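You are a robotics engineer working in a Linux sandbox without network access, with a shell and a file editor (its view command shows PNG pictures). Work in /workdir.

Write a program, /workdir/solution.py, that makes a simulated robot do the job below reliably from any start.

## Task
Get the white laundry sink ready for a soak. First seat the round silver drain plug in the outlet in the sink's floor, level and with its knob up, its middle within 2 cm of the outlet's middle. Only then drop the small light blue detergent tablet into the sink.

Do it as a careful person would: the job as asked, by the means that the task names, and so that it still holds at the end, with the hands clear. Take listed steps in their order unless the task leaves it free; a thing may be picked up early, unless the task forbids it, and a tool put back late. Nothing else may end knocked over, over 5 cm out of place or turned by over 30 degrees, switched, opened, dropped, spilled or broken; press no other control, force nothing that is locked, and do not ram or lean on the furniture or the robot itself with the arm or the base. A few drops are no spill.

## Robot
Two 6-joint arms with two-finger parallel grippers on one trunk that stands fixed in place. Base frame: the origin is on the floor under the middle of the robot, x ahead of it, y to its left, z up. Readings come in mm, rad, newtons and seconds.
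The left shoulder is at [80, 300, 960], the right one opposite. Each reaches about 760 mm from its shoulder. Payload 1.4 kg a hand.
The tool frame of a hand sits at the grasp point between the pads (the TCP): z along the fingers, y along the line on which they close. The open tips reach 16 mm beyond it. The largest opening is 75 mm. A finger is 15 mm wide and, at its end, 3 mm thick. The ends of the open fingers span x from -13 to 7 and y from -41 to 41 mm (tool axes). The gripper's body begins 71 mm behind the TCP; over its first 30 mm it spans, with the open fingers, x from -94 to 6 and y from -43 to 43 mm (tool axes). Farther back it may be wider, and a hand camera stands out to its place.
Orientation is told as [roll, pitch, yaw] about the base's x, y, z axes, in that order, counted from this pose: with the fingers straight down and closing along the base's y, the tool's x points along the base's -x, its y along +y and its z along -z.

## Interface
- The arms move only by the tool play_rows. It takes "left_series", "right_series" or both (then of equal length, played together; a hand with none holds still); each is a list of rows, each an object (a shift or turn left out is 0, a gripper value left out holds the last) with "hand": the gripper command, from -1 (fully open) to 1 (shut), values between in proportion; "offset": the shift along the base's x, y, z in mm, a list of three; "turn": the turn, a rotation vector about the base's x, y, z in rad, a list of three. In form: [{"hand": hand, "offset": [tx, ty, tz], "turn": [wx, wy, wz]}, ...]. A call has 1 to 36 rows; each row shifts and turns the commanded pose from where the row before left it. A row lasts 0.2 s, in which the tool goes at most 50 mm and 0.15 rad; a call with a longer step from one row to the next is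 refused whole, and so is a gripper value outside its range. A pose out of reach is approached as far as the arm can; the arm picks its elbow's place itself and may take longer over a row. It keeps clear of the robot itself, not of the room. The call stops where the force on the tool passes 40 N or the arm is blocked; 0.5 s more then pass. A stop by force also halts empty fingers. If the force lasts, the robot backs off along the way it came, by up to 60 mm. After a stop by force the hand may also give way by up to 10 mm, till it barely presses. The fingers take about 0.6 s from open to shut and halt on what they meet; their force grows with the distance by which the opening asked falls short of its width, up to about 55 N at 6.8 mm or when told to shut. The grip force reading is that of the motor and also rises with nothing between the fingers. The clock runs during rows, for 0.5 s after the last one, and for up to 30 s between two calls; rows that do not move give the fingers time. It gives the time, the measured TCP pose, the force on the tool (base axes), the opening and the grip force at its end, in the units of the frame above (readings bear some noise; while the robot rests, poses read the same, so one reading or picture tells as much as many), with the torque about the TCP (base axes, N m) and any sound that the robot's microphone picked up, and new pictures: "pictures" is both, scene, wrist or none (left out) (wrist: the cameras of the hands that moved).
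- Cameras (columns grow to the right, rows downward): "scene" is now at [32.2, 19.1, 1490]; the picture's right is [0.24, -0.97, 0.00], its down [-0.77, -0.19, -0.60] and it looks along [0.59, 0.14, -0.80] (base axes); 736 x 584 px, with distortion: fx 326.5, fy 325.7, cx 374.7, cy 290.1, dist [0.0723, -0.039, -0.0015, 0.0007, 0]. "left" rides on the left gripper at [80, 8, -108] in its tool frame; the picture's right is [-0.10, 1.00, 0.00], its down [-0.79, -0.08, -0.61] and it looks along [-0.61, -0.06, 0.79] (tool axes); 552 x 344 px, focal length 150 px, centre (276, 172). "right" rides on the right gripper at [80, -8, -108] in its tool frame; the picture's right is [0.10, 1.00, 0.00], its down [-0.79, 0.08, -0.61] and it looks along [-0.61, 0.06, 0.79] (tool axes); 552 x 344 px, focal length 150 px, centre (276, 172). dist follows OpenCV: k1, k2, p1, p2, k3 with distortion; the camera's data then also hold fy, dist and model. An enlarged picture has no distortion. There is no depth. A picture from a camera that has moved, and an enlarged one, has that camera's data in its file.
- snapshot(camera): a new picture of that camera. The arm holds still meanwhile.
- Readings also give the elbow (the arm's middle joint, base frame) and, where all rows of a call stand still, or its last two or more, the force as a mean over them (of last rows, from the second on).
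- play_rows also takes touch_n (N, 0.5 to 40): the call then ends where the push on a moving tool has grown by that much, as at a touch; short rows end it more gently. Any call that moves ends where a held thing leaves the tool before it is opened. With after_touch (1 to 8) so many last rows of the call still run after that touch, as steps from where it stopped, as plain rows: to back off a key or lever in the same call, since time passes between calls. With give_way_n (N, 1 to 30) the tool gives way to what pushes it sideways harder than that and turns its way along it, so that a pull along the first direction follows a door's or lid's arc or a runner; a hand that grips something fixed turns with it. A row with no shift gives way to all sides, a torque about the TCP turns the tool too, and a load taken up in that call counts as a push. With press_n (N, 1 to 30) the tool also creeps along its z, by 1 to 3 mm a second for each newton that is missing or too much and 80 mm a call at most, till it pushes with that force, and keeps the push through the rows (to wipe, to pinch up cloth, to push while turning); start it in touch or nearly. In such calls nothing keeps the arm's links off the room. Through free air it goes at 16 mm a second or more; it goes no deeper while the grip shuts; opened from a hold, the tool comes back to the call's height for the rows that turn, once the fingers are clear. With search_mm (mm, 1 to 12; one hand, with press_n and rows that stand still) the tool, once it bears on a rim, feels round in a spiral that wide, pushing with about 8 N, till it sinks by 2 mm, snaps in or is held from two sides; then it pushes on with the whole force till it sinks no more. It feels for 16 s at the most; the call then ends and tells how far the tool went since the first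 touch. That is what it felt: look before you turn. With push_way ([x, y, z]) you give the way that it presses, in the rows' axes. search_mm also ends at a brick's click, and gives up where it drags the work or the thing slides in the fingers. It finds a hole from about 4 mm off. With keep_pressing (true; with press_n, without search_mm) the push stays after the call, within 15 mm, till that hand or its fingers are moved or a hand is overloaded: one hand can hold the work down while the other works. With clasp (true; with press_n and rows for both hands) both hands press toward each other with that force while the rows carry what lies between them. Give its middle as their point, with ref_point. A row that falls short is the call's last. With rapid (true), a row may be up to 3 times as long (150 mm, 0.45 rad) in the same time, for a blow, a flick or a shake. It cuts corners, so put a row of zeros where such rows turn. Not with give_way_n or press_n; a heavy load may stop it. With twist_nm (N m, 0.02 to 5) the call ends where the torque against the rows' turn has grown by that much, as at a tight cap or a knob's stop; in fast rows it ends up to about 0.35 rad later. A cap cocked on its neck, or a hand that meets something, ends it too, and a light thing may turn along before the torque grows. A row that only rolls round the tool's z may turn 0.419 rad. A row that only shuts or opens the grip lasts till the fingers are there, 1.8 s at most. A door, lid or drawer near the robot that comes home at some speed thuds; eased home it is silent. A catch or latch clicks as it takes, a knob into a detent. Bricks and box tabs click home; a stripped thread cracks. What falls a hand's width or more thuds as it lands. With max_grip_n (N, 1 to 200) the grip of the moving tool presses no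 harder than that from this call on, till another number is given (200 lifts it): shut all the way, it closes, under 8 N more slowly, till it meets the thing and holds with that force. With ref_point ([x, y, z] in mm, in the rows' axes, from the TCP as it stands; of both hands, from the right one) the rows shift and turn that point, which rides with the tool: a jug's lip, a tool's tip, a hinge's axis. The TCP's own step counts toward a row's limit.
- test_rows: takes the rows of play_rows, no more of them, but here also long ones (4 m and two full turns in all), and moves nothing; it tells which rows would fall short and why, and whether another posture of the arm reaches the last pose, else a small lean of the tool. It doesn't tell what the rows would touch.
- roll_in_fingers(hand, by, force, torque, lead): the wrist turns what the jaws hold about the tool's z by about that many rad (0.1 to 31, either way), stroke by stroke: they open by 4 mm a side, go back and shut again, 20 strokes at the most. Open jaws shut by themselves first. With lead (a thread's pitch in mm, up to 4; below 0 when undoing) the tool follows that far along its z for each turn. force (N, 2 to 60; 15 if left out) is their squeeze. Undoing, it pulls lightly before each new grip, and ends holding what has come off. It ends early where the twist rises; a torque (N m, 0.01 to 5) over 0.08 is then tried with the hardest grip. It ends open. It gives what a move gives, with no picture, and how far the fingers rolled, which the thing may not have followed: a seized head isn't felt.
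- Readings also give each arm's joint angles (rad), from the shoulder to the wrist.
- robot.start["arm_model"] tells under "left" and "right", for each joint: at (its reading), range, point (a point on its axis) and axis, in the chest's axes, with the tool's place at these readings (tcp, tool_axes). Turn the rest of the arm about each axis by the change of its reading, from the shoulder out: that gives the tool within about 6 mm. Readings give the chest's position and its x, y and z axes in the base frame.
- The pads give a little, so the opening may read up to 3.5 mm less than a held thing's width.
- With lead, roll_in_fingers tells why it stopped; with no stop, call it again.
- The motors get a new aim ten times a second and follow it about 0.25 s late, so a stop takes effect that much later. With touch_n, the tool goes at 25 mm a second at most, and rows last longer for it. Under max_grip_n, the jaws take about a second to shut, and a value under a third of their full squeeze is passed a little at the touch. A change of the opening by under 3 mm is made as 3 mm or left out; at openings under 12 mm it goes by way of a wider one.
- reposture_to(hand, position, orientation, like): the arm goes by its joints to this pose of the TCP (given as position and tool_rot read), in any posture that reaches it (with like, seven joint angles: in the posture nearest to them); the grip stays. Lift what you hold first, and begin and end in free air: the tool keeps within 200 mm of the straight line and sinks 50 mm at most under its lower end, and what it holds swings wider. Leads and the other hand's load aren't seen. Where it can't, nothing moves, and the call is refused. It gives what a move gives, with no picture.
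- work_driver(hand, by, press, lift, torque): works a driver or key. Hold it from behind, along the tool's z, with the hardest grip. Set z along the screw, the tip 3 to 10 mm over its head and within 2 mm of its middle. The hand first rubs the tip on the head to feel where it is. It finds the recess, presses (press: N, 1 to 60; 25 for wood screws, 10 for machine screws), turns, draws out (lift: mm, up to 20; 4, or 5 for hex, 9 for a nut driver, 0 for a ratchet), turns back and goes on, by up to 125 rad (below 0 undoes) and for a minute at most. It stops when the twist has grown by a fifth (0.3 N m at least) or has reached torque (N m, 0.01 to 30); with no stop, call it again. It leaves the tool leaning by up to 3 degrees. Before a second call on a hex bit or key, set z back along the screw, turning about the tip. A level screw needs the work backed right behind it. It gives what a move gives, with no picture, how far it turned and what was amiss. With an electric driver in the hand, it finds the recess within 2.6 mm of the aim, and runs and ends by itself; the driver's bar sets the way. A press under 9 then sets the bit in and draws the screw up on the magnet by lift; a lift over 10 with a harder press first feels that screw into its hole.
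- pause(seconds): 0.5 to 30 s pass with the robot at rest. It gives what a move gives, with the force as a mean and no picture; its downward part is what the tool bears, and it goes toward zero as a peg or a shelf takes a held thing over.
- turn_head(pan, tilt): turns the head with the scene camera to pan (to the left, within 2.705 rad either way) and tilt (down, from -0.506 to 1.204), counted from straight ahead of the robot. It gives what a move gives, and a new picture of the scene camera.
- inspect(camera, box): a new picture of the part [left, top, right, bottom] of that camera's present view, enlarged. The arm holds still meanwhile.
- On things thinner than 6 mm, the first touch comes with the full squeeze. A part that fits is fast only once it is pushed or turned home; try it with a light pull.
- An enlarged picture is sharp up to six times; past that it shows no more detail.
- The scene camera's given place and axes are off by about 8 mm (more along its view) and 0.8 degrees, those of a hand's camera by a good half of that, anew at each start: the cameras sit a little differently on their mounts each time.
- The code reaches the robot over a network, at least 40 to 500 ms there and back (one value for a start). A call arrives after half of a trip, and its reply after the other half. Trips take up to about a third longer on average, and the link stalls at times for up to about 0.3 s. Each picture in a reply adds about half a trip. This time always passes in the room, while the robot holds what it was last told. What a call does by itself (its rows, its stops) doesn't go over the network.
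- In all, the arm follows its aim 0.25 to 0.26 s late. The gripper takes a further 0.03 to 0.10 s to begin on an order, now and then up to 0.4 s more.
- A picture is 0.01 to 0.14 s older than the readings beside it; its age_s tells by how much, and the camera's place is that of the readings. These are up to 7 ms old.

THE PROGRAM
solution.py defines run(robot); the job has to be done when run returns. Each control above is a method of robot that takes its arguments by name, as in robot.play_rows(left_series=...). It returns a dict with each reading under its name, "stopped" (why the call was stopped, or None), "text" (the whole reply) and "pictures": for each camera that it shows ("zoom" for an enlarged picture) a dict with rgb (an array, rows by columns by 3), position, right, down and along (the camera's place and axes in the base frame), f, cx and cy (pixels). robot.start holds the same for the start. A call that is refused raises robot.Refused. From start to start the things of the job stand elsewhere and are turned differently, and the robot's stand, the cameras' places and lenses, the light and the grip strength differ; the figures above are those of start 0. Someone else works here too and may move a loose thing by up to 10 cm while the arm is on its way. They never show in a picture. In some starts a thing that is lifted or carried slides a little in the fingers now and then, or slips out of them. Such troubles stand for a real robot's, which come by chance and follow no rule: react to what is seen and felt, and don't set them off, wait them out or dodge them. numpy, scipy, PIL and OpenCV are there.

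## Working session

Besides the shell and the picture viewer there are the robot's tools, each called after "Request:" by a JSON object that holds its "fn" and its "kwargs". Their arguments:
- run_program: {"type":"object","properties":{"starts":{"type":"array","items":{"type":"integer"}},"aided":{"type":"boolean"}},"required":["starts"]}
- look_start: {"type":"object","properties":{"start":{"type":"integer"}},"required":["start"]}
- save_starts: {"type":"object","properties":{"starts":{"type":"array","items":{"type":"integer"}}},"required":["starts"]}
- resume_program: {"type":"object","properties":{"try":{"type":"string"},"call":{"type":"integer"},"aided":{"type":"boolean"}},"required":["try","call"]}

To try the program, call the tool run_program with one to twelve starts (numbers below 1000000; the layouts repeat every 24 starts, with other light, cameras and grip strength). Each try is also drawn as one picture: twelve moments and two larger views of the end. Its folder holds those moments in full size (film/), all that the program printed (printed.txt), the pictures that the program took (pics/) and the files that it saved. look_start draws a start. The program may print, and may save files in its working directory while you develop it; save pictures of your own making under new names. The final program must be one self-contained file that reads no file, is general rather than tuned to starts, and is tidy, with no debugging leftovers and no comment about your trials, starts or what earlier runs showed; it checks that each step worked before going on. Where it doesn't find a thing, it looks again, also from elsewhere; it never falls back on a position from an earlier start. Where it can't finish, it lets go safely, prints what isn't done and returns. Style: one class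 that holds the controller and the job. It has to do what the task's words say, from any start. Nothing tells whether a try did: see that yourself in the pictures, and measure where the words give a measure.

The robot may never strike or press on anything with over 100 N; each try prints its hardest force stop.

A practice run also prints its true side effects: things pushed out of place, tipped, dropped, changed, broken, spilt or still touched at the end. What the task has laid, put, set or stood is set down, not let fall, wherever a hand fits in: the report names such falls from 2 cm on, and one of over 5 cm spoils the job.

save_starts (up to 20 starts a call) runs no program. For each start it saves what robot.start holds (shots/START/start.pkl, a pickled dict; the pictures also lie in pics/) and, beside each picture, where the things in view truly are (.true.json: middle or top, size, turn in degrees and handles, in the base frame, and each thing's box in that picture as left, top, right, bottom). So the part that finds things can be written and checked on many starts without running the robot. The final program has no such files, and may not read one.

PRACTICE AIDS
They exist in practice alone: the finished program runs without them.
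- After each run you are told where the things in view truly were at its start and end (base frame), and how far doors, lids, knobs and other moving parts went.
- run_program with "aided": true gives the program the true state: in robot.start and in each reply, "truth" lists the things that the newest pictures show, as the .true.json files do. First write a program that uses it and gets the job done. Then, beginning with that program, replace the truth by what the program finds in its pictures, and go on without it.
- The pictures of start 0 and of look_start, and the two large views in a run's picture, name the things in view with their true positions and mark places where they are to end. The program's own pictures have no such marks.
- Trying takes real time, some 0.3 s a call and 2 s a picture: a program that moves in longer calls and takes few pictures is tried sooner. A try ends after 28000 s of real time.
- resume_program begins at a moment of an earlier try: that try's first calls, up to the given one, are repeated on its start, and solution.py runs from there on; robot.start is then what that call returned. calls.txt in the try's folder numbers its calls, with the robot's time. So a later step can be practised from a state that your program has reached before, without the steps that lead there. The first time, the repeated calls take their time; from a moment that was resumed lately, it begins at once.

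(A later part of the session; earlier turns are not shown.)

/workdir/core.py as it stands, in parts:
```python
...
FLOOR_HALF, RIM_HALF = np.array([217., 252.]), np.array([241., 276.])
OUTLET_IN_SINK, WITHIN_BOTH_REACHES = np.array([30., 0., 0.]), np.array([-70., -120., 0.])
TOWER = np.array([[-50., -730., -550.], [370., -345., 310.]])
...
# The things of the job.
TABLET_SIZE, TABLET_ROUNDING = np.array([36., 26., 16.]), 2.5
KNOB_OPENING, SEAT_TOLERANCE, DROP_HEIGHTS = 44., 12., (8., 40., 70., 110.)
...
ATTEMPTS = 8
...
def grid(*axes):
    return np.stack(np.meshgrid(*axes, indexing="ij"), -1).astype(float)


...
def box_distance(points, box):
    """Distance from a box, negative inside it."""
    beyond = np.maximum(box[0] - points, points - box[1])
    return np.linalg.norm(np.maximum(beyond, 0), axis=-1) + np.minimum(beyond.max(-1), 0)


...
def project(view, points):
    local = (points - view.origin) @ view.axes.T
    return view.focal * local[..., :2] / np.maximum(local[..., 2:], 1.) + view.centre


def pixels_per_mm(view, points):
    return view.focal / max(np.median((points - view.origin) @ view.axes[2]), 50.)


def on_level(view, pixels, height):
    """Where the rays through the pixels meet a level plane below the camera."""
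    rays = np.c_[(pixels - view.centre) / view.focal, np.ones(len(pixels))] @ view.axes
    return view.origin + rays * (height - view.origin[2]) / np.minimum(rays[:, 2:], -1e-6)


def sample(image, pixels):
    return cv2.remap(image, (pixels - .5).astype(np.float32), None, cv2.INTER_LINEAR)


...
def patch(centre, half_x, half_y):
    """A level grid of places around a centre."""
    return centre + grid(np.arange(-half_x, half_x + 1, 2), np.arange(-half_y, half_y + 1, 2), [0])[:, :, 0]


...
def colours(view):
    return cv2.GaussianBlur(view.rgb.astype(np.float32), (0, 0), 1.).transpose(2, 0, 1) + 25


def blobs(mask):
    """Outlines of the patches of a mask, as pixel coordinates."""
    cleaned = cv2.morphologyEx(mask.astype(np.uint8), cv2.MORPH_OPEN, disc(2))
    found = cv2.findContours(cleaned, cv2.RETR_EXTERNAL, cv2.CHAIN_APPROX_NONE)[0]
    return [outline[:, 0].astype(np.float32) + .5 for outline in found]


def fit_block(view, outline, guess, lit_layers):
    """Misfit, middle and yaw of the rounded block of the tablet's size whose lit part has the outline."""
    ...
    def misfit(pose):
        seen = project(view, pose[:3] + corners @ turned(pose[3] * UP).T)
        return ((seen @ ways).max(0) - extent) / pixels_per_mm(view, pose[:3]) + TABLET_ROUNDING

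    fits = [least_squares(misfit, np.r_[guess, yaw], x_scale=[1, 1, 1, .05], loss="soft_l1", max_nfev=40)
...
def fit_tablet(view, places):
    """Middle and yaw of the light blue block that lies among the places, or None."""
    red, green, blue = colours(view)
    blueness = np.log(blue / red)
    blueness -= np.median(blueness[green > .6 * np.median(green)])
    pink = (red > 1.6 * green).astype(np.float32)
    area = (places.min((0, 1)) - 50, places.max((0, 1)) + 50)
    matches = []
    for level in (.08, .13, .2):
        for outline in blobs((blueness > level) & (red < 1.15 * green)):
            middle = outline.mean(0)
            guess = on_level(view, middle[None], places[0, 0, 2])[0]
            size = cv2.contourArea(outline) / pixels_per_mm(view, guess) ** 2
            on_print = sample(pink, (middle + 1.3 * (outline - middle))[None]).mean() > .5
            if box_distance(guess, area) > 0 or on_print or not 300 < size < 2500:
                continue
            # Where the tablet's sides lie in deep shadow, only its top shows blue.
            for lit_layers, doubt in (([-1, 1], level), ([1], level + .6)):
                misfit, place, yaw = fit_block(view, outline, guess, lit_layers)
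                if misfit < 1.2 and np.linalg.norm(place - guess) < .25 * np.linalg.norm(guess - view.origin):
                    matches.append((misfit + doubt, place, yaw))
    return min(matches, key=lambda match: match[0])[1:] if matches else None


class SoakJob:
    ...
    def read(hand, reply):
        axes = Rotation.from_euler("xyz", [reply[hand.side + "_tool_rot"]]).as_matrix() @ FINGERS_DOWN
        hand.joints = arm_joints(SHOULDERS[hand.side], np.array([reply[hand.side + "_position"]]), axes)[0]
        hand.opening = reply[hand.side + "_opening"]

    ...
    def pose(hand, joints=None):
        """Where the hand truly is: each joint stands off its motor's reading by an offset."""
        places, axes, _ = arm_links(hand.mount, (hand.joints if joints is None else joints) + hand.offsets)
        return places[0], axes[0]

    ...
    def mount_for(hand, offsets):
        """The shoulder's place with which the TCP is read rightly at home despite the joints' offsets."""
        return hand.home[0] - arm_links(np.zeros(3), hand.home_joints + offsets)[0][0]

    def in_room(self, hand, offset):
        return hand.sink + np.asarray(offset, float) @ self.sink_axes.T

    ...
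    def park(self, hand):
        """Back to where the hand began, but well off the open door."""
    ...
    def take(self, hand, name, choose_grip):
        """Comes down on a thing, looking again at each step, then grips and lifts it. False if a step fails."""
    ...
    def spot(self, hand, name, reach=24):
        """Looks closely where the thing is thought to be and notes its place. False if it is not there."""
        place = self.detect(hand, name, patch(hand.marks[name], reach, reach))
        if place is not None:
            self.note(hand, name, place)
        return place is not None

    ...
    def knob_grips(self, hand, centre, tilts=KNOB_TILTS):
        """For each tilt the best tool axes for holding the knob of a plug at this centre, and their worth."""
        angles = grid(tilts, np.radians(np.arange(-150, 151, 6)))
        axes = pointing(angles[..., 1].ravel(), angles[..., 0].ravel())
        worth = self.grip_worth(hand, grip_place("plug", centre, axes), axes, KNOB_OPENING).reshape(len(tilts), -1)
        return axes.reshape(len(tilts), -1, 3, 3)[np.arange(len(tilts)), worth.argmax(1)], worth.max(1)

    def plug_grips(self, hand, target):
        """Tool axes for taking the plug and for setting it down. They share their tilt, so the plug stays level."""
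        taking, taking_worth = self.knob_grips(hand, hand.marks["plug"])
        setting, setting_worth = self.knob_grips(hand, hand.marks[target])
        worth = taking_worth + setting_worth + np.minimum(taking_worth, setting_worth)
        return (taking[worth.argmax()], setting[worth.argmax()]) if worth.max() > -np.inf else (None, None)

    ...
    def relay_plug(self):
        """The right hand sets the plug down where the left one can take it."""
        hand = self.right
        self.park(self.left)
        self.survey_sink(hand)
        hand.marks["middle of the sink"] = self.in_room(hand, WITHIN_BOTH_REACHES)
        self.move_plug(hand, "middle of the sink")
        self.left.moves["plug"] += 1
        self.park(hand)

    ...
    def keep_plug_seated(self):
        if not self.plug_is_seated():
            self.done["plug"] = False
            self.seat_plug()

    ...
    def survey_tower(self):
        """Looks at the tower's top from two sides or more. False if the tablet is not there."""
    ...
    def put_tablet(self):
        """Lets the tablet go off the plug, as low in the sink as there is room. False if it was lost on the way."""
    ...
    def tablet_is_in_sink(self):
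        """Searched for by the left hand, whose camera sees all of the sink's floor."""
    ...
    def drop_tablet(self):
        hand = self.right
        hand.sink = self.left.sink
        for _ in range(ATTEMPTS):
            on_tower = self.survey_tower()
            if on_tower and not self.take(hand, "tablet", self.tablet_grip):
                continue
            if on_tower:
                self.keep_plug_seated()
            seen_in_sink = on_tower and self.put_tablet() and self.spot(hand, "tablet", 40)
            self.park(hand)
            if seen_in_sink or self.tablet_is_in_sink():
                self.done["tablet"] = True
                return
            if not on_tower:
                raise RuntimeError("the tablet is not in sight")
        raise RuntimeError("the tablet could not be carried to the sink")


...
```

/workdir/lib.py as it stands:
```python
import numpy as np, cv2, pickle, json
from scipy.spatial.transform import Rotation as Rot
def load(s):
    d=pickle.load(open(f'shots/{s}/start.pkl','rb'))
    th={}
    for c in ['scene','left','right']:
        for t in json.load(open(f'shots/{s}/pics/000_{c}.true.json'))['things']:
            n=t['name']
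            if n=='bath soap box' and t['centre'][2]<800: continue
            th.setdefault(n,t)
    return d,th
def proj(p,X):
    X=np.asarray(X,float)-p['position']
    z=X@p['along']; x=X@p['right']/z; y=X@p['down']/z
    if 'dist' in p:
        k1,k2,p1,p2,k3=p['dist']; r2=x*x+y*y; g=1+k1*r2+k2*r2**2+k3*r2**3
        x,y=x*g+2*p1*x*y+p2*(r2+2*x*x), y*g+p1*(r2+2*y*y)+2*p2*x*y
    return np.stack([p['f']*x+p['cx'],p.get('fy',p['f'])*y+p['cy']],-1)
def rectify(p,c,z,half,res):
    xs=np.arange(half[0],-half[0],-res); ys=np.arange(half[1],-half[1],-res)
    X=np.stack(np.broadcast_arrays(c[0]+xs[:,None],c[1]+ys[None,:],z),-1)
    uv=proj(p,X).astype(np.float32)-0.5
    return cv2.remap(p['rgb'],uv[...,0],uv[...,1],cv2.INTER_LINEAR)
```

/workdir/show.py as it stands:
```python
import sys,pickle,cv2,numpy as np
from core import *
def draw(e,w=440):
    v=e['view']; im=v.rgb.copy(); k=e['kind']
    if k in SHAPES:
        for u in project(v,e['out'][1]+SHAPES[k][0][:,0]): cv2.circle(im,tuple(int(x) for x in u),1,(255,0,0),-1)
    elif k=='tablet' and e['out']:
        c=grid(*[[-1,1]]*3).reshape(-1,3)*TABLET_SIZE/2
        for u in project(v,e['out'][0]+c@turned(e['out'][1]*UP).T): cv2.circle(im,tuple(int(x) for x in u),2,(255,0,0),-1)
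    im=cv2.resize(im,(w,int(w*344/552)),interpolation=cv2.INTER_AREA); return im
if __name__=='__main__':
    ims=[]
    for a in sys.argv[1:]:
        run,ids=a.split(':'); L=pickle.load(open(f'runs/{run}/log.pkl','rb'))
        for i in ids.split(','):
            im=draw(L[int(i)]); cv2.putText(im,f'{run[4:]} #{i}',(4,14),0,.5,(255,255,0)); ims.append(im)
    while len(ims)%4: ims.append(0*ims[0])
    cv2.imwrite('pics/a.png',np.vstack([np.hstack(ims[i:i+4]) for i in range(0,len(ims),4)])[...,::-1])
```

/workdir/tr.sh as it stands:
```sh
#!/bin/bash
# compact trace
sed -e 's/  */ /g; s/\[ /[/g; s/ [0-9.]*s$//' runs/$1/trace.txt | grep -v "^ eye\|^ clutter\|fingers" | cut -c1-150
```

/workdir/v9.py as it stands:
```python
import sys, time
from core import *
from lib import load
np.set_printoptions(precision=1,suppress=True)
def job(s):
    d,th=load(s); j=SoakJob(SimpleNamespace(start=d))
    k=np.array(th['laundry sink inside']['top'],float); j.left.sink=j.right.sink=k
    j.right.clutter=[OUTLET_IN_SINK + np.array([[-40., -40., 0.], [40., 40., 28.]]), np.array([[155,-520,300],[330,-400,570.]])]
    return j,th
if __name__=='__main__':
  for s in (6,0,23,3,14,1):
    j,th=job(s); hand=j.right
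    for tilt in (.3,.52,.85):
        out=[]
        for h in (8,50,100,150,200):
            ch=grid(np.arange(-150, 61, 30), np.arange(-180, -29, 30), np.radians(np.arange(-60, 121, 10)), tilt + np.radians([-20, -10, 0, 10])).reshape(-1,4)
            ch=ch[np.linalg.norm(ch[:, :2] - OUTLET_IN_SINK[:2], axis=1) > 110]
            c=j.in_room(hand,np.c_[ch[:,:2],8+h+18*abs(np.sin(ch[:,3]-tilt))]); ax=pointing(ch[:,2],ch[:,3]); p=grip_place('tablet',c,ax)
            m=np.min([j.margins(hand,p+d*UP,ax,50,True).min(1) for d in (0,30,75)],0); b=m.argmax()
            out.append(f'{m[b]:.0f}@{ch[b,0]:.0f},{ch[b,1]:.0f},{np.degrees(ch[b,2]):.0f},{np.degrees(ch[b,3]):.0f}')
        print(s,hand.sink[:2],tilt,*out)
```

```bash
cd /workdir && ./tr.sh 017_start15 | sed -n '/FORCED/,/= move_plug/p' | grep "route\|=\|STOP\|plug\|final"| cut -c1-120; echo; ./tr.sh 017_start3 | sed -n '/FORCED/,/plug_is_seated/p' | grep "route\|=\|STOP\|note plug\|final\|grip" | cut -c1-120; echo;  ./tr.sh 017_start15 | sed -n '/survey_tower/,/= take False/p' | grep -v lantern | cut -c1-120 | head -20
```

```text
t=11 route left [393.8 300.8 918.6] [-0.1 0.8] margin 43 at 0 by 15 end 56 by 33 len 237
t=16 route right [453. 42.8 888.6] [28.6 22.9] margin 28 at 113 by 27 end 84 by 27 len 348
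 fit#11 plug 0.080 [-4. -1.9 -13.1]
 fit#12 plug 0.081 [-5.2 -2.3 -11.2]
 note plug 0 err [-1.6 -2. -0.5] last [-3.8 -1.1 6.3] off [0.1 0.1 0.2 1.7 -1. -1.3]
t=21 route right [481.8 85.6 759.5] [45.8 34.4] margin 36 at 100 by 15 end 37 by 15 len 141
 fit#14 plug 0.091 [-3.1 2.8 -3.3]
 note plug 0 err [-2.6 3.5 -0.5] last [-1.1 -0.5 1.4] off [0.1 0.2 0.4 1. -0.5 -1.2]
= take False
= move_plug False

t=12 route left [396.7 298.5 918.6] [-0.4 0.3] margin 52 at 18 by 15 end 61 by 27 len 284
t=17 route right [502.3 -1.4 888.6] [28.6 22.9] margin 28 at 108 by 27 end 63 by 29 len 320
 note plug 0 err [0.7 4. 0.6] last [-0.1 -0.1 0.1] off [-0. 0.1 0.1 0.5 0. -0.2]
t=22 route right [537.2 45.7 760.6] [45.8 34.4] margin 35 at 98 by 15 end 37 by 15 len 144
 note plug 0 err [-7. 3.2 0.7] last [-0.2 -0.3 0.3] off [-0.1 0.1 0.1 1.2 0.6 -1.5]
= take False
= move_plug False
t=28 route right [397.4 -301.7 920.7] [0.1 0.4] margin 27 at 63 by 27 end 76 by 33 len 440
t=35 route left [502.3 178.6 883.6] [-0. 8.6] margin 55 at 0 by 27 end 69 by 33 len 156
 note plug 1 err [-2.2 -0.6 -1.2] last [-1. 0.3 1.8] off [0.2 -0.2 -0.1 -1.3 0.4 0.9]
= plug_is_on_outlet False
= plug_needs_relay False
t=38 route left [616.8 148.7 682.9] [-0. 48.] margin 49 at 63 by 15 end 76 by 10 len 242
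t=44 route left [663.5 120. 654.1] [-12. 49.5] margin 73 at 0 by 10 end 89 by 27 len 64
 note plug 1 err [2.5 0.9 -0.1] last [-0.3 -0. 0.1] off [0.2 0.1 -0. -2. 0.8 1. ]
t=46 route left [666.7 121.4 609.3] [-12. 49.5] margin 45 at 149 by 27 end 45 by 27 len 51
 note plug 1 err [2.7 0.8 -0. ] last [-0.4 0.1 0. ] off [0.2 0.1 -0.1 -2. 0.8 1.1]
 final margin 18.0 by 7 slack 12.3
 grip 19.5
t=62 route left [666.9 121.3 607.4] [-12. 49.5] margin 14 at 0 by 28 end 43 by 27 len 28
t=64 route left [666.9 121.3 607.4] [-12. 49.5] margin 34 at 0 by 27 end 43 by 27 len 10
= take True
t=66 route left [618.9 150.1 607.5] [-12. 48.9] margin 40 at 0 by 28 end 43 by 27 len 54
 grip 43.8
 note plug 2 err [2.4 -0.5 0.1] last [0.1 -0. -0.1] off [0.2 0.1 -0.1 -2. 0.8 1.1]
= move_plug True
= plug_is_on_outlet False
t=91 route left [505.4 178.6 885.1] [-0. 8.6] margin 52 at 93 by 15 end 62 by 33 len 251
 note plug 2 err [1.1 0.9 -0.1] last [-0.1 -0.5 0.7] off [0.2 0.1 0. -2.2 0.7 1.1]
= plug_is_on_outlet False
= plug_needs_relay False
t=96 route left [631.9 145.9 653.9] [-0. 37.5] margin 58 at 0 by 33 end 88 by 27 len 273
 note plug 2 err [1. -1.1 -0.1] last [0.3 0.3 -0.1] off [0.2 0.1 0. -2.1 0.6 1.1]
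t=102 route left [631.8 143.9 609. ] [-0. 37.5] margin 43 at 149 by 27 end 43 by 27 len 48
 note plug 2 err [0.6 -1.1 -0. ] last [0.9 0.1 -0.4] off [0.2 0.1 0.1 -2.1 0.5 1. ]
 final margin 33.0 by 25 slack 16.8
 grip 19.7
t=116 route left [631.3 143.9 607. ] [-0. 37.5] margin 12 at 0 by 28 end 41 by 27 len 28
= take True
t=118 route left [620.5 148.1 607.2] [-0. 37.1] margin 37 at 0 by 27 end 41 by 27 len 11
 grip 43.7
 note plug 3 err [2.4 0.3 -1.2] last [-0.2 0. 0.2] off [0.2 0.1 0.1 -2.1 0.6 1. ]
= move_plug True
= plug_is_on_outlet True
t=135 route left [396.7 298.5 919.8] [-0.4 0.3] margin 29 at 75 by 15 end 59 by 28 len 382
= plug_is_seated True

= survey_tower True
t=94 route right [525.8 -225.8 950.7] [-53.9 25. ] margin 60 at 149 by 33 end 60 by 33 len 73
 moved True miss [1.2 2.5 3.1] [-0.2 -0.4 0.6]
 fit#28 tablet (array([3.5, -5.2, -8.3]), 0)
 note tablet 0 err [0.8 -1.8 -2.9] last [-2.7 3.9 5.3] off [0.1 0.1 0.3 1.3 -1. -1.3]
t=98 route right [530.5 -235.1 907. ] [-53.9 25. ] margin 33 at 149 by 27 end 33 by 27 len 49
 moved True miss [2. -1.8 3.5] [0. -0.3 -0.5]
 fit#30 tablet (array([1.4, -2.7, -14.7]), 3)
 note tablet 1 err [-9.2 7.8 -4.5] last [-10.8 10.9 8.9] off [0.2 0.1 0.2 1.2 -1.5 -1.2]
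= take False
= survey_tower True
t=108 route right [590. -319.1 946.8] [33.8 30. ] margin 36 at 149 by 15 end 36 by 15 len 169
 moved True miss [0.7 2.8 0.8] [-0.8 -0.5 -0.5]
 fit#37 tablet (array([6.1, 4.3, -11.2]), -1)
 note tablet 1 err [1.4 -0.9 -4.4] last [-5.8 -4.6 6.4] off [0.1 0.1 -0.1 1.5 -1.2 -0.6]
t=114 route right [601.9 -311.2 904.8] [34.9 30. ] margin 32 at 149 by 27 end 32 by 27 len 45
 moved True miss [-0.7 -1.4 1.4] [0.1 0.3 0.1]
 fit#39 tablet (array([6.7, 5.8, -8.9]), -1)
 note tablet 1 err [1.5 0.8 -4.1] last [-5.1 -5.2 4.3] off [0.1 0.2 -0.2 1.4 -0.9 -0.6]
 final margin 25.0 by 25 slack 30.8
```

```bash
cd /workdir && python3 show.py 017_start15:28,30,37,39 && cat > v11.py <<'EOF'
import pickle,glob,numpy as np,sys
from core import *
np.set_printoptions(precision=1,suppress=True)
# relative depth error of the tablet's fits, from the true distance of the best-known camera place
for r in sorted(glob.glob('runs/01[3-7]_start*')):
    L=pickle.load(open(r+'/log.pkl','rb')); o=[]
    for e in L:
        if e['kind']=='tablet' and e['out'] and np.linalg.norm(e['out'][0]-e['truth'])<60:
            d=np.linalg.norm(e['truth']-e['view'].origin); o.append('%3.0f:%+3.0f%%'%(d,100*(np.linalg.norm(e['out'][0]-e['view'].origin)/d-1)))
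    print(r[5:].ljust(12),*o[:9])
EOF
python3 v11.py
```

```text
013_start0   307: +4% 307: +4% 264: +3% 184: +4% 151: +6% 185:+14%
013_start10  350: +5% 343: +5% 160: +2% 138: +6% 176: +0%
014_start1   345: +4% 353: +4% 167: +5% 139: +6% 173: +4%
014_start12  360:+12% 360: +2% 333: +3% 163: +4% 143: +6% 175: +3%
014_start13  255: +7% 255: +3% 223: +1% 190: +3% 158: +3% 190: +2%
014_start14  256: +4% 256: +2% 210: +2% 179: +3% 150: +5% 182: +0%
014_start2   344:+16% 344: +7% 307: +3% 169: +3% 147: +5% 178: +1%
014_start5   365: +9% 365: +4% 313: +3% 158: +2% 137: +6% 177: +2%
014_start6   298: +8% 298: +5% 316: +2% 189: +3% 161: +4%
014_start8   326:+15% 326: +8% 296: +3% 158: +3% 134: +6% 317:+11% 317: +5% 294: +3% 162: +3%
015_start6   297:+14% 297: +5% 311: +2% 186: +3% 161: +5% 252: +2%
015_start8   323:+14% 323: +8% 296: +2% 157: +4% 137: +5%
016_start11  329:+15% 329: +6% 309: +4% 164: +2% 140: +5% 183: +1%
016_start17  358:+13% 358: +5% 308: +3% 168: +1% 149: +6% 189: +2%
016_start19  356:+15% 356: +8% 326: +2% 165: +3% 169: +6% 386:+13% 386: +5% 336: +4% 162: +3%
016_start20  308:+15% 308: +8% 252: +4% 181: +3% 159: +5% 178: +5%
016_start21  354:+16% 354: +7% 331: +3% 168: +3% 146: +7% 176: +2%
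016_start23  288: +7% 288: +4% 265: +2% 173: +3% 140: +5% 218: +3%
016_start7   301: +9% 301: +5% 286: +4% 177: +4% 147: +6% 183: +3%
016_start9   268: +6% 268: +3% 279: +0% 197: +3% 168: +3% 191: +2%
017_start15  278: +5% 278: +5% 250: +4% 207: +5% 247: +4% 311:+14% 311: +6% 322: +4% 202: +6%
017_start16  292: +8% 292: +4% 224: +3% 204: +3% 169: +5% 203: +0%
017_start3   297:+10% 297: +5% 263: +4% 196: +5% 163: +5% 185:+10%
```

View /workdir/pics/a.png

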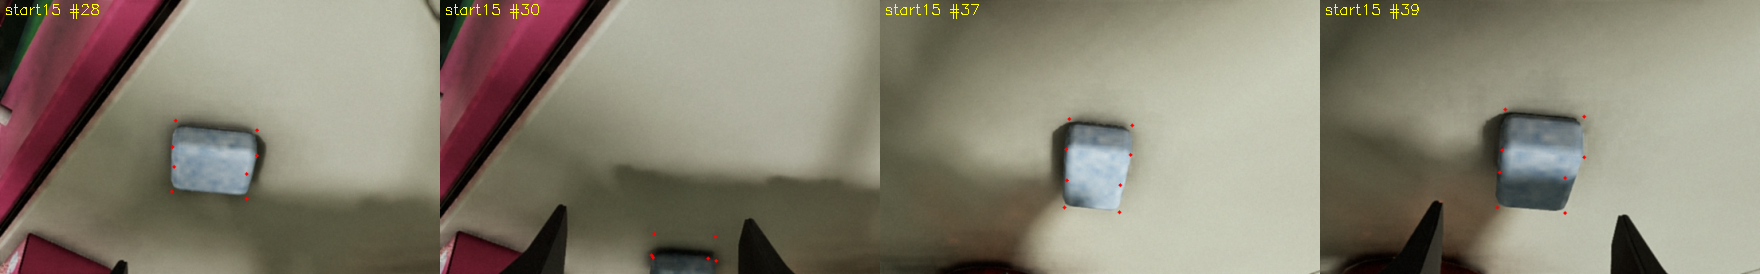

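```bash
cd /workdir && python3 - <<'EOF'
s=open('core.py').read()
def rep(a,b,n=1):
    global s
    assert s.count(a)==n,(a,s.count(a))
    s=s.replace(a,b)
rep("TABLET_SIZE, TABLET_ROUNDING = np.array([36., 26., 16.]), 2.5","TABLET_SIZE, TABLET_ROUNDING, TABLET_DIM_EDGE = np.array([36., 26., 16.]), 2.5, .6")
rep('''        return ((seen @ ways).max(0) - extent) / pixels_per_mm(view, pose[:3]) + TABLET_ROUNDING
''','''        return ((seen @ ways).max(0) - extent) / pixels_per_mm(view, pose[:3]) + TABLET_ROUNDING - TABLET_DIM_EDGE
''')
rep('''            if box_distance(guess, area) > 0 or on_print or not 300 < size < 2500:
''','''            cut_off = outline.min() < 1 or (outline + 1 > red.shape[::-1]).any()
            if box_distance(guess, area) > 0 or on_print or cut_off or not 300 < size < 2500:
''')
open('core.py','w').write(s)
EOF
cat > v12.py <<'EOF'
import pickle,glob,numpy as np,sys
from core import *
from multiprocessing import Pool
def f(r):
    L=pickle.load(open(r+'/log.pkl','rb')); o=[]
    for i,e in enumerate(L):
        if e['kind']=='tablet':
            n=fit_tablet(e['view'],e['corners'])
            if (n is None)!=(e['out'] is None): print(r,i,'was',e['out'] is not None,'now',n is not None)
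            if n and np.linalg.norm(n[0]-e['truth'])<60:
                d=np.linalg.norm(e['truth']-e['view'].origin); o.append((d,np.linalg.norm(n[0]-e['view'].origin)/d-1,e['view'].focal))
    return o
if __name__=='__main__':
    a=np.array(sum(Pool(4).map(f,sorted(glob.glob('runs/01[0-9]_start*'))),[]))
    for lo,hi in ((100,155),(155,210),(210,400)):
        m=(a[:,0]>lo)&(a[:,0]<=hi)&(a[:,2]>350); print(lo,hi,m.sum(),a[m,1].mean().round(3),a[m,1].std().round(3))
EOF
python3 v12.py
cat > v13.py <<'EOF'
from v9 import *
for s in (10,15,3,16,6,20):
    j,th=job(s); j.right.clutter=[]
    for h in (j.left,j.right): h.marks['outlet']=j.in_room(h,OUTLET_IN_SINK)
    if s==10: j.left.offsets=np.radians([0,.1,0,-5.7,-3.8,1]); j.left.mount=j.mount_for(j.left,j.left.offsets)
    T=[(-70,-120,0),(30,0,0),(0,-90,0),(-30,-150,0)]
    print('layout',s,j.left.sink[:2])
    for y in range(-210,1,35):
        row=''
        for x in range(-175,176,35):
            for h in (j.left,j.right): h.marks['plug']=j.in_room(h,[x,y,0])
            if j.plug_grips(j.left,'outlet')[0] is not None: c='L'
            else:
                c='.' if j.knob_grips(j.right,j.right.marks['plug'])[1].max()==-np.inf else 'x'
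                if c=='x':
                    for k,t in enumerate(T):
                        j.right.marks['t']=j.in_room(j.right,t)
                        if j.plug_grips(j.right,'t')[0] is not None: c=str(k); break
                if c in '.x' and j.knob_grips(j.left,j.left.marks['plug'])[1].max()>-np.inf: c='l'
            row+=c
        print('%5d'%y,row)
EOF
python3 v13.py | paste - - - - - - - - | sed 's/\t/ |/g'
```

```text
runs/012_start0 20 was True now False
runs/012_start0 29 was False now True
runs/017_start15 30 was True now False
100 155 17 0.021 0.005
155 210 56 0.005 0.014
210 400 61 0.008 0.016
layout 10 [545. 150.] | -210 LLLLLLL2... | -175 LLLLLLL0... | -140 LLLLLLLL... | -105 LLLLLLLL... |  -70 LLLLLLLLL.. |  -35 LLLLLLLLL.. |    0 LLLLLLLLL..
layout 15 [545. 200.] | -210 LLLLLLLL... | -175 LLLLLLLLL.. | -140 LLLLLLLLL.. | -105 LLLLLLLLL.. |  -70 LLLLLLLLLL. |  -35 LLLLLLLLLL. |    0 LLLLLLLLLL.
layout 3 [595. 150.] | -210 LLLLLL..... | -175 LLLLLLL.... | -140 LLLLLLL.... | -105 LLLLLLLL... |  -70 LLLLLLLL... |  -35 LLLLLLLL... |    0 lLLLLLLL...
layout 16 [545. 150.] | -210 LLLLLLL2... | -175 LLLLLLLL... | -140 LLLLLLLL... | -105 LLLLLLLLL.. |  -70 LLLLLLLLL.. |  -35 LLLLLLLLLL. |    0 2LLLLLLLLL.
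layout 6 [545. 250.] | -210 LLLLLLLLL.. | -175 LLLLLLLLL.. | -140 LLLLLLLLLL. | -105 LLLLLLLLLL. |  -70 LLLLLLLLLL. |  -35 LLLLLLLLLL. |    0 LLLLLLLLLL.
layout 20 [595. 100.] | -210 LLLL022.... | -175 LLLLLL02... | -140 LLLLLLL2... | -105 LLLLLLL.... |  -70 LLLLLLL.... |  -35 LLLLLLLL... |    0 LLLLLLLL...
```

```bash
cd /workdir && sed -i 's/np.array(\[-70., -120., 0.\])/np.array([0., -90., 0.])/' core.py && grep -n "WITHIN_BOTH_REACHES =" core.py && python3 - <<'EOF'
import pickle,glob
n=[]
for r in sorted(glob.glob('runs/0*_start*')):
    try: L=pickle.load(open(r+'/log.pkl','rb'))
    except Exception: continue
    ids=[i for i,e in enumerate(L) if e['kind']=='tablet' and e['out'] is None]
    if ids: print(r,ids)
EOF
python3 show.py 012_start0:20,29 007_start22:19 009_start3:35
```

```text
30:OUTLET_IN_SINK, WITHIN_BOTH_REACHES = np.array([30., 0., 0.]), np.array([0., -90., 0.])Traceback (most recent call last):
  File "<stdin>", line 6, in <module>
KeyError: 'kind'
```

View /workdir/pics/a.png

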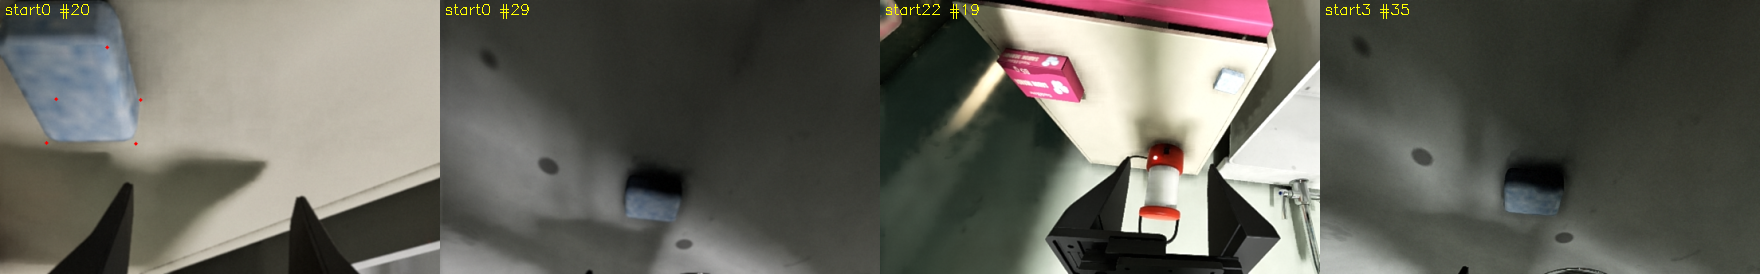

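```bash
cd /workdir && cat > v14.py <<'EOF'
import pickle,numpy as np,cv2
from core import *
np.set_printoptions(precision=2,suppress=True)
for r,i in (('007_start22',19),('009_start3',35)):
    e=pickle.load(open(f'runs/{r}/log.pkl','rb'))[i]; v=e['view']
    print(r,fit_tablet(v,e['corners']),e['truth'])
    red,green,blue=colours(v); b=np.log(blue/red); b-=np.median(b[green>.6*np.median(green)])
    u=project(v,e['truth'][None])[0].astype(int)
    for level in (.08,.13,.2):
        for o in blobs((b>level)&(red<1.15*green)):
            if np.linalg.norm(o.mean(0)-u)<60:
                g=on_level(v,o.mean(0)[None],e['corners'][0,0,2])[0]
                print(level,cv2.contourArea(o)/pixels_per_mm(v,g)**2,[(round(f[0],2),(np.linalg.norm(f[1]-g)/np.linalg.norm(g-v.origin)).round(2)) for f in (fit_block(v,o,g,l) for l in ([-1,1],[1]))])
    c=(slice(max(u[1]-50,0),u[1]+50),slice(max(u[0]-70,0),u[0]+70))
    cv2.imwrite(f'pics/b{i}.png',cv2.resize(np.hstack([v.rgb[c][...,::-1],cv2.cvtColor(np.clip(b[c]*600+60,0,255).astype(np.uint8),cv2.COLOR_GRAY2BGR)]),(840,300),interpolation=0))
cv2.imwrite('pics/a.png',np.hstack([cv2.imread(f'pics/b{i}.png') for i in (19,35)]))
EOF
python3 v14.py
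```

```text
007_start22 None [ 532. -232.  868.]
0.08 14.53953142543105 [(np.float64(1.43), np.float64(5.59)), (np.float64(1.81), np.float64(4.76))]
0.08 18.440571216586935 [(np.float64(2.03), np.float64(5.28)), (np.float64(1.83), np.float64(4.45))]
0.08 193.32629550631097 [(np.float64(6.41), np.float64(0.38)), (np.float64(4.39), np.float64(0.36))]
0.13 17.162660538063143 [(np.float64(18.09), np.float64(0.82)), (np.float64(1.75), np.float64(4.83))]
0.13 12.096060883181426 [(np.float64(1.6), np.float64(6.41)), (np.float64(14.86), np.float64(0.99))]
009_start3 None [535.  24. 558.]
0.08 2.382925667974014 [(np.float64(19.66), np.float64(0.63)), (np.float64(14.26), np.float64(2.04))]
0.08 2.3271266620050666 [(np.float64(21.0), np.float64(0.12)), (np.float64(1.84), np.float64(12.68))]
0.08 2.2205112611253965 [(np.float64(21.41), np.float64(0.11)), (np.float64(17.21), np.float64(0.7))]
0.08 951.0663893625978 [(np.float64(1.37), np.float64(0.02)), (np.float64(1.9), np.float64(0.14))]
0.13 843.9515163483336 [(np.float64(1.44), np.float64(0.02)), (np.float64(1.66), np.float64(0.09))]
0.2 674.464259915391 [(np.float64(1.94), np.float64(0.12)), (np.float64(1.22), np.float64(0.02))]
```

View /workdir/pics/a.png

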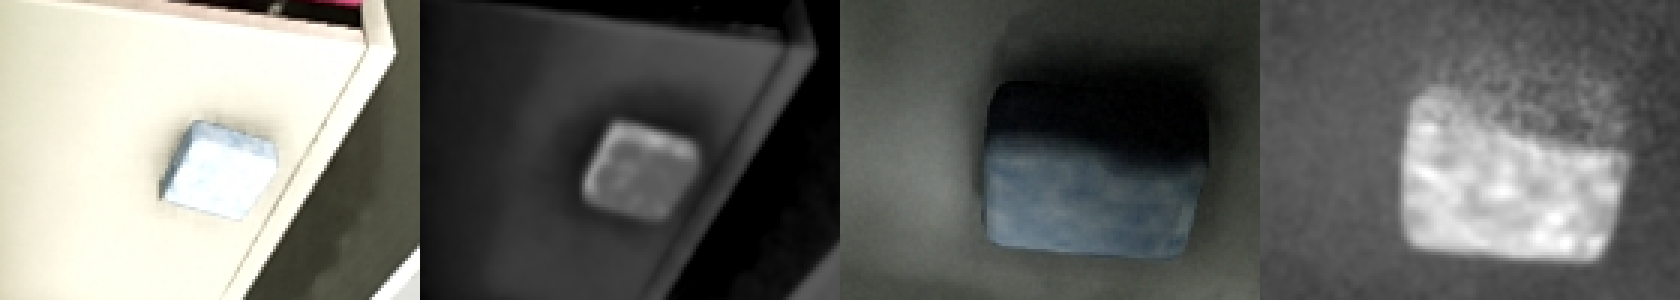

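```bash
cd /workdir && python3 - <<'EOF'
s=open('core.py').read()
def rep(a,b,n=1):
    global s
    assert s.count(a)==n,(a,s.count(a))
    s=s.replace(a,b)
rep("for level in (.08, .13, .2):","for level, level_doubt in ((.08, 0.), (.13, .05), (.2, .12), (.04, .4)):")
rep("(([-1, 1], level), ([1], level + .6))","(([-1, 1], 0.), ([1], .6))")
rep("matches.append((misfit + doubt, place, yaw))","matches.append((misfit + doubt + level_doubt, place, yaw))")
rep("if misfit < 1.2 and","if misfit < 1.5 and")
rep('''        for _ in range(ATTEMPTS):
            on_tower = self.survey_tower()
            if on_tower and not self.take(hand, "tablet", self.tablet_grip):
                continue
            if on_tower:
                self.keep_plug_seated()
            seen_in_sink = on_tower and self.put_tablet() and self.spot(hand, "tablet", 40)
            self.park(hand)
            if seen_in_sink or self.tablet_is_in_sink():
                self.done["tablet"] = True
                return
            if not on_tower:
                raise RuntimeError("the tablet is not in sight")
        raise RuntimeError("the tablet could not be carried to the sink")
''','''        for _ in range(ATTEMPTS):
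            on_tower = self.survey_tower()
            if on_tower and not (self.take(hand, "tablet", self.tablet_grip) and self.put_tablet()):
                continue
            seen_in_sink = on_tower and self.spot(hand, "tablet", 40)
            self.park(hand)
            if not (seen_in_sink or self.tablet_is_in_sink()):
                raise RuntimeError("the tablet is not in sight")
            self.done["tablet"] = True
            return
        raise RuntimeError("the tablet could not be carried to the sink")
''')
rep('''        hand = self.right
        choices = grid(np.arange(-120''','''        hand = self.right
        self.keep_plug_seated()
        choices = grid(np.arange(-120''')
open('core.py','w').write(s)
EOF
cat > v15.py <<'EOF'
import pickle,glob,numpy as np,sys
from core import *
from multiprocessing import Pool
def f(r):
    try: L=pickle.load(open(r+'/log.pkl','rb')); L[0]['kind']
    except Exception: return np.zeros(4)
    n=np.zeros(4); last=None
    for i,e in enumerate(L):
        v=e['view']
        if e['kind']=='tablet':
            last=e['truth']; o=fit_tablet(v,e['corners']); n[0]+=1
            if (o is None)!=(e['out'] is None): print(r,i,'was',e['out'] is not None,'now',o and (o[0]-e['truth']).round())
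            elif o and np.linalg.norm(o[0]-e['truth'])>np.linalg.norm(e['out'][0]-e['truth'])+8: print(r,i,'worse',(o[0]-e['truth']).round())
        elif e['kind'] in ('plug','outlet') and last is None and v.rgb.shape[0]<400:
            n[1]+=1; o=fit_tablet(v,e['corners']*[1,1,0]+[0,0,558])
            if o: print(r,i,'false in sink',o[0].round(),e['truth'])
        elif e['kind']=='clutter' and last is not None and np.isfinite(last).all():
            n[2]+=1; v=SimpleNamespace(**vars(v)); v.rgb=v.rgb.copy()
            top=e['sink']+patch(np.r_[TOWER.mean(0)[:2],318],*(TOWER[1,:2]-TOWER[0,:2])/2)
            o=fit_tablet(v,top)
            if o:
                u=project(v,o[0][None])[0]; m=np.zeros(v.rgb.shape[:2],np.uint8); cv2.circle(m,tuple(int(x) for x in u),int(30*pixels_per_mm(v,o[0][None])),1,-1)
                v.rgb=cv2.inpaint(v.rgb,m,3,cv2.INPAINT_TELEA); p=fit_tablet(v,top)
                if p: print(r,i,'second on tower',(p[0]-e['sink']).round(),'first',(o[0]-e['sink']).round())
    return n
if __name__=='__main__':
    print(sum(Pool(4).map(f,sorted(glob.glob('runs/0*_start*')))))
EOF
python3 v15.py 2>&1 | tail -40
```

```text
runs/009_start3 35 was False now [0. 7. 2.]
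runs/014_start12 21 second on tower [ 221. -742.  316.] first [ 112. -426.  328.]
runs/014_start12 22 second on tower [ 233. -755.  310.] first [ 111. -426.  328.]
runs/014_start12 24 second on tower [ 237. -753.  306.] first [ 111. -426.  324.]
runs/014_start14 4 false in sink [537. 268. 500.] [485. -36. 550.]
runs/016_start21 22 second on tower [ 471. -656.  298.] first [ 111. -443.  326.]
runs/016_start23 9 false in sink [562. 200. 590.] [553. 156. 550.]
runs/010_start15 4 false in sink [860. -22. 485.] [630.  52. 550.]
runs/015_start8 34 was False now [ 262.  686. -412.]
runs/016_start17 22 second on tower [ 290. -802.  297.] first [  84. -399.  326.]
runs/016_start17 24 second on tower [ 273. -820.  289.] first [  85. -405.  322.]
runs/007_start22 19 was False now [6. 6. 1.]
runs/007_start4 16 second on tower [ 164. -749.  299.] first [  54. -385.  325.]
runs/012_start0 16 second on tower [ 396. -577.  309.] first [  47. -405.  324.]
runs/012_start0 20 was True now None
runs/012_start0 29 was False now [ 4. 11.  3.]
runs/014_start2 19 second on tower [ 357. -593.  303.] first [  99. -404.  322.]
runs/014_start2 21 second on tower [ 357. -602.  296.] first [  98. -407.  319.]
runs/014_start6 19 second on tower [  51. -489.  363.] first [  18. -517.  324.]
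runs/014_start6 21 second on tower [ 146. -716.  340.] first [  22. -526.  313.]
runs/016_start7 4 false in sink [ 851. -187.  457.] [590.  44. 550.]
runs/016_start9 20 second on tower [ 334. -562.  315.] first [ -19. -527.  314.]
runs/016_start9 25 second on tower [ 235. -330.  328.] first [ -19. -514.  319.]
runs/017_start15 24 second on tower [ 441. -575.  281.] first [  -8. -445.  323.]
runs/017_start15 30 was True now None
runs/017_start15 36 second on tower [ 328. -598.  317.] first [  52. -496.  329.]
runs/017_start15 38 second on tower [ 329. -595.  319.] first [  54. -497.  330.]
[260. 542. 141.   0.]
```

```bash
cd /workdir && cat > v16.py <<'EOF'
import pickle,glob,numpy as np,sys
from core import *
from multiprocessing import Pool
def cands(view,places):
    red, green, blue = colours(view)
    blueness = np.log(blue / red); blueness -= np.median(blueness[green > .6 * np.median(green)])
    pink = (red > 1.6 * green).astype(np.float32)
    area = (places.min((0, 1)) - 50, places.max((0, 1)) + 50); out=[]
    for level in (.08,.13,.2,.04):
        for outline in blobs((blueness > level) & (red < 1.15 * green)):
            middle = outline.mean(0); guess = on_level(view, middle[None], places[0, 0, 2])[0]
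            size = cv2.contourArea(outline) / pixels_per_mm(view, guess) ** 2
            ring=(middle + 1.3 * (outline - middle))[None]; inner=(middle + np.array([.3,.55,.8])[:,None,None] * (outline - middle))
            on_print = sample(pink, ring).mean() > .5
            cut_off = outline.min() < 1 or (outline + 1 > red.shape[::-1]).any()
            if box_distance(guess, area) > 0 or on_print or cut_off or not 300 < size < 2500: continue
            for k,lit in enumerate(([-1, 1],[1])):
                misfit, place, yaw = fit_block(view, outline, guess, lit)
                d=np.linalg.norm(place - guess) / np.linalg.norm(guess - view.origin)
                if misfit < 1.5 and d < .25:
                    out.append([*guess,level,k,misfit,d,np.mean(sample(blueness,inner))-np.median(sample(blueness,ring)),np.median(sample(green,inner))/np.median(sample(green,ring)),box_distance(guess[:2],(area[0][:2]+50,area[1][:2]-50)),cv2.contourArea(outline)/cv2.contourArea(cv2.convexHull(outline))])
    return out
def f(r):
    try: L=pickle.load(open(r+'/log.pkl','rb')); L[0]['kind']
    except Exception: return []
    last=None; o=[]
    for i,e in enumerate(L):
        v=e['view']
        if e['kind']=='tablet': last=e['truth']; c=cands(v,e['corners'])
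        elif e['kind'] in ('plug','outlet') and last is None and v.rgb.shape[0]<400: c=cands(v,e['corners']*[1,1,0]+[0,0,558])
        elif e['kind']=='clutter' and last is not None and np.isfinite(last).all(): c=cands(v,e['sink']+patch(np.r_[TOWER.mean(0)[:2],318],*(TOWER[1,:2]-TOWER[0,:2])/2))
        else: continue
        o+=[(r[5:],i,last is not None and np.linalg.norm(x[:3]-last)<45,*x[3:]) for x in c]
    return o
if __name__=='__main__':
    pickle.dump(sum(Pool(4).map(f,sorted(glob.glob('runs/0*_start*'))),[]),open('cands.pkl','wb'))
EOF
python3 v16.py; python3 - <<'EOF'
import pickle,numpy as np
np.set_printoptions(precision=2,suppress=True,linewidth=150)
C=pickle.load(open('/workdir/cands.pkl','rb')); A=np.array([c[2:] for c in C],float)
print('level layers misfit depth contrast bright outside solid')
best={}
for c in C:
    if c[2]:
        k=c[:2]; s=c[5]+.6*c[4]+{.08:0,.13:.05,.2:.12,.04:.4}[c[3]]
        if k not in best or s<best[k][0]: best[k]=(s,c[3:])
T=np.array([b[1] for b in best.values()]); print(len(T))
for q in (0,1,5,50,95,99,100): print(q,np.percentile(T,q,axis=0))
seen=set()
for c in C:
    if not c[2] and c[:2] not in seen: seen.add(c[:2]); print(c[0],c[1],np.array(c[3:]))
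EOF
```

```text
level layers misfit depth contrast bright outside solid
374
0 [   0.04    0.      0.19    0.      0.12    0.83 -163.76    0.9 ]
1 [   0.08    0.      0.2     0.      0.16    0.86 -154.4     0.93]
5 [   0.08    0.      0.24    0.01    0.18    0.97 -117.9     0.96]
50 [  0.08   0.     0.37   0.03   0.25   1.12 -35.63   0.98]
95 [  0.13   0.     0.79   0.08   0.34   1.4  -15.52   0.99]
99 [ 0.13  0.    1.1   0.17  0.35  1.57 -5.48  0.99]
100 [ 0.2   0.    1.42  0.23  0.36  2.22 37.92  0.99]
006_start0 18 [ 0.04  0.    1.15  0.14  0.    1.05 64.41  0.93]
006_start0 21 [ 0.08  0.    0.68  0.17  0.01  0.98 -0.03  0.85]
006_start0 26 [ 0.08  0.    1.02  0.04  0.01  1.1  27.4   0.89]
006_start0 31 [ 0.13  0.    1.36  0.09  0.05  0.95 10.16  0.83]
006_start0 32 [   0.04    1.      1.24    0.17    0.01    1.02 -116.49    0.87]
006_start0 68 [   0.04    0.      1.36    0.2     0.01    1.02 -120.45    0.74]
007_start10 19 [  0.08   0.     0.24   0.11   0.36   1.28 -23.46   0.98]
009_start3 22 [  0.04   1.     1.48   0.23   0.     1.01 -46.66   0.72]
009_start3 37 [  0.08   0.     0.6    0.09   0.2    1.24 -22.91   0.98]
010_start15 4 [ 0.04  1.    1.45  0.17  0.01  1.03 28.82  0.93]
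010_start15 18 [ 0.04  0.    1.2   0.08  0.01  1.08 13.71  0.86]
012_start0 16 [ 0.08  1.    0.6   0.02  0.01  1.01 15.51  0.85]
013_start10 19 [  0.08   0.     0.26   0.13   0.35   1.22 -22.3    0.99]
014_start1 19 [  0.08   0.     0.36   0.16   0.36   1.13 -21.47   0.98]
014_start12 17 [  0.08   0.     0.66   0.03   0.25   1.37 -83.9    0.97]
014_start12 18 [  0.08   0.     0.31   0.12   0.31   1.21 -20.72   0.98]
014_start12 21 [ 0.2   1.    1.33  0.02  0.06  0.89 20.82  0.92]
014_start12 22 [ 0.2   1.    1.28  0.02  0.05  0.88 19.05  0.94]
014_start12 24 [0.2  1.   1.24 0.05 0.05 0.88 6.8  0.94]
014_start14 4 [   0.04    0.      1.38    0.14    0.      1.01 -118.12    0.59]
014_start2 15 [  0.08   0.     0.31   0.1    0.2    1.06 -22.63   0.98]
014_start2 19 [  0.04   0.     1.32   0.15   0.04   1.19 -56.82   0.89]
014_start2 21 [  0.04   0.     1.32   0.19   0.04   1.19 -73.2    0.89]
014_start6 19 [  0.08   0.     1.26   0.12   0.     1.   -73.51   0.59]
014_start6 21 [ 0.08  0.    1.44  0.15  0.03  0.97 30.72  0.83]
014_start8 20 [  0.08   0.     0.37   0.1    0.22   1.06 -19.79   0.98]
015_start8 18 [  0.08   0.     0.38   0.08   0.22   1.05 -22.53   0.98]
015_start8 34 [ 0.04  0.    1.22  0.2   0.02  0.99 39.51  0.84]
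016_start11 15 [  0.08   0.     0.28   0.11   0.31   1.23 -22.55   0.98]
016_start17 17 [ 0.04  0.    1.    0.22  0.01  1.01 35.66  0.92]
016_start17 18 [  0.08   0.     0.2    0.1    0.21   1.06 -23.36   0.98]
016_start19 15 [  0.08   0.     0.34   0.09   0.25   1.1  -22.05   0.99]
016_start19 24 [  0.08   0.     0.23   0.1    0.2    1.16 -22.39   0.95]
016_start20 15 [  0.08   0.     0.56   0.09   0.21   1.09 -22.92   0.99]
016_start21 19 [  0.08   0.     0.23   0.11   0.28   1.15 -22.38   0.98]
016_start21 22 [ 0.08  0.    0.85  0.2   0.01  0.98 36.28  0.91]
016_start21 25 [0.08 1.   1.09 0.03 0.01 1.03 5.49 0.93]
016_start23 9 [ 0.04  1.    1.29  0.25 -0.    1.34 35.06  0.79]
016_start23 22 [  0.08   0.     1.43   0.22   0.01   1.02 -40.37   0.89]
016_start7 4 [ 0.04  1.    1.49  0.23  0.01  1.04 -4.85  0.88]
017_start15 24 [  0.04   0.     1.     0.17   0.02   0.87 -16.6    0.92]
017_start15 35 [  0.08   1.     0.85   0.02   0.03   0.96 -32.17   0.86]
017_start15 36 [  0.08   1.     0.9    0.02   0.03   0.97 -30.86   0.93]
017_start15 38 [  0.08   1.     0.91   0.03   0.03   0.97 -22.96   0.93]
017_start16 21 [0.04 0.   1.27 0.08 0.02 1.19 2.3  0.82]
017_start3 31 [  0.04   1.     0.91   0.08   0.01   1.01 -67.07   0.87]
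017_start3 32 [  0.04   0.     1.33   0.2    0.01   1.01 -64.38   0.85]
017_start3 34 [  0.04   0.     1.33   0.2    0.01   1.01 -65.03   0.85]
```

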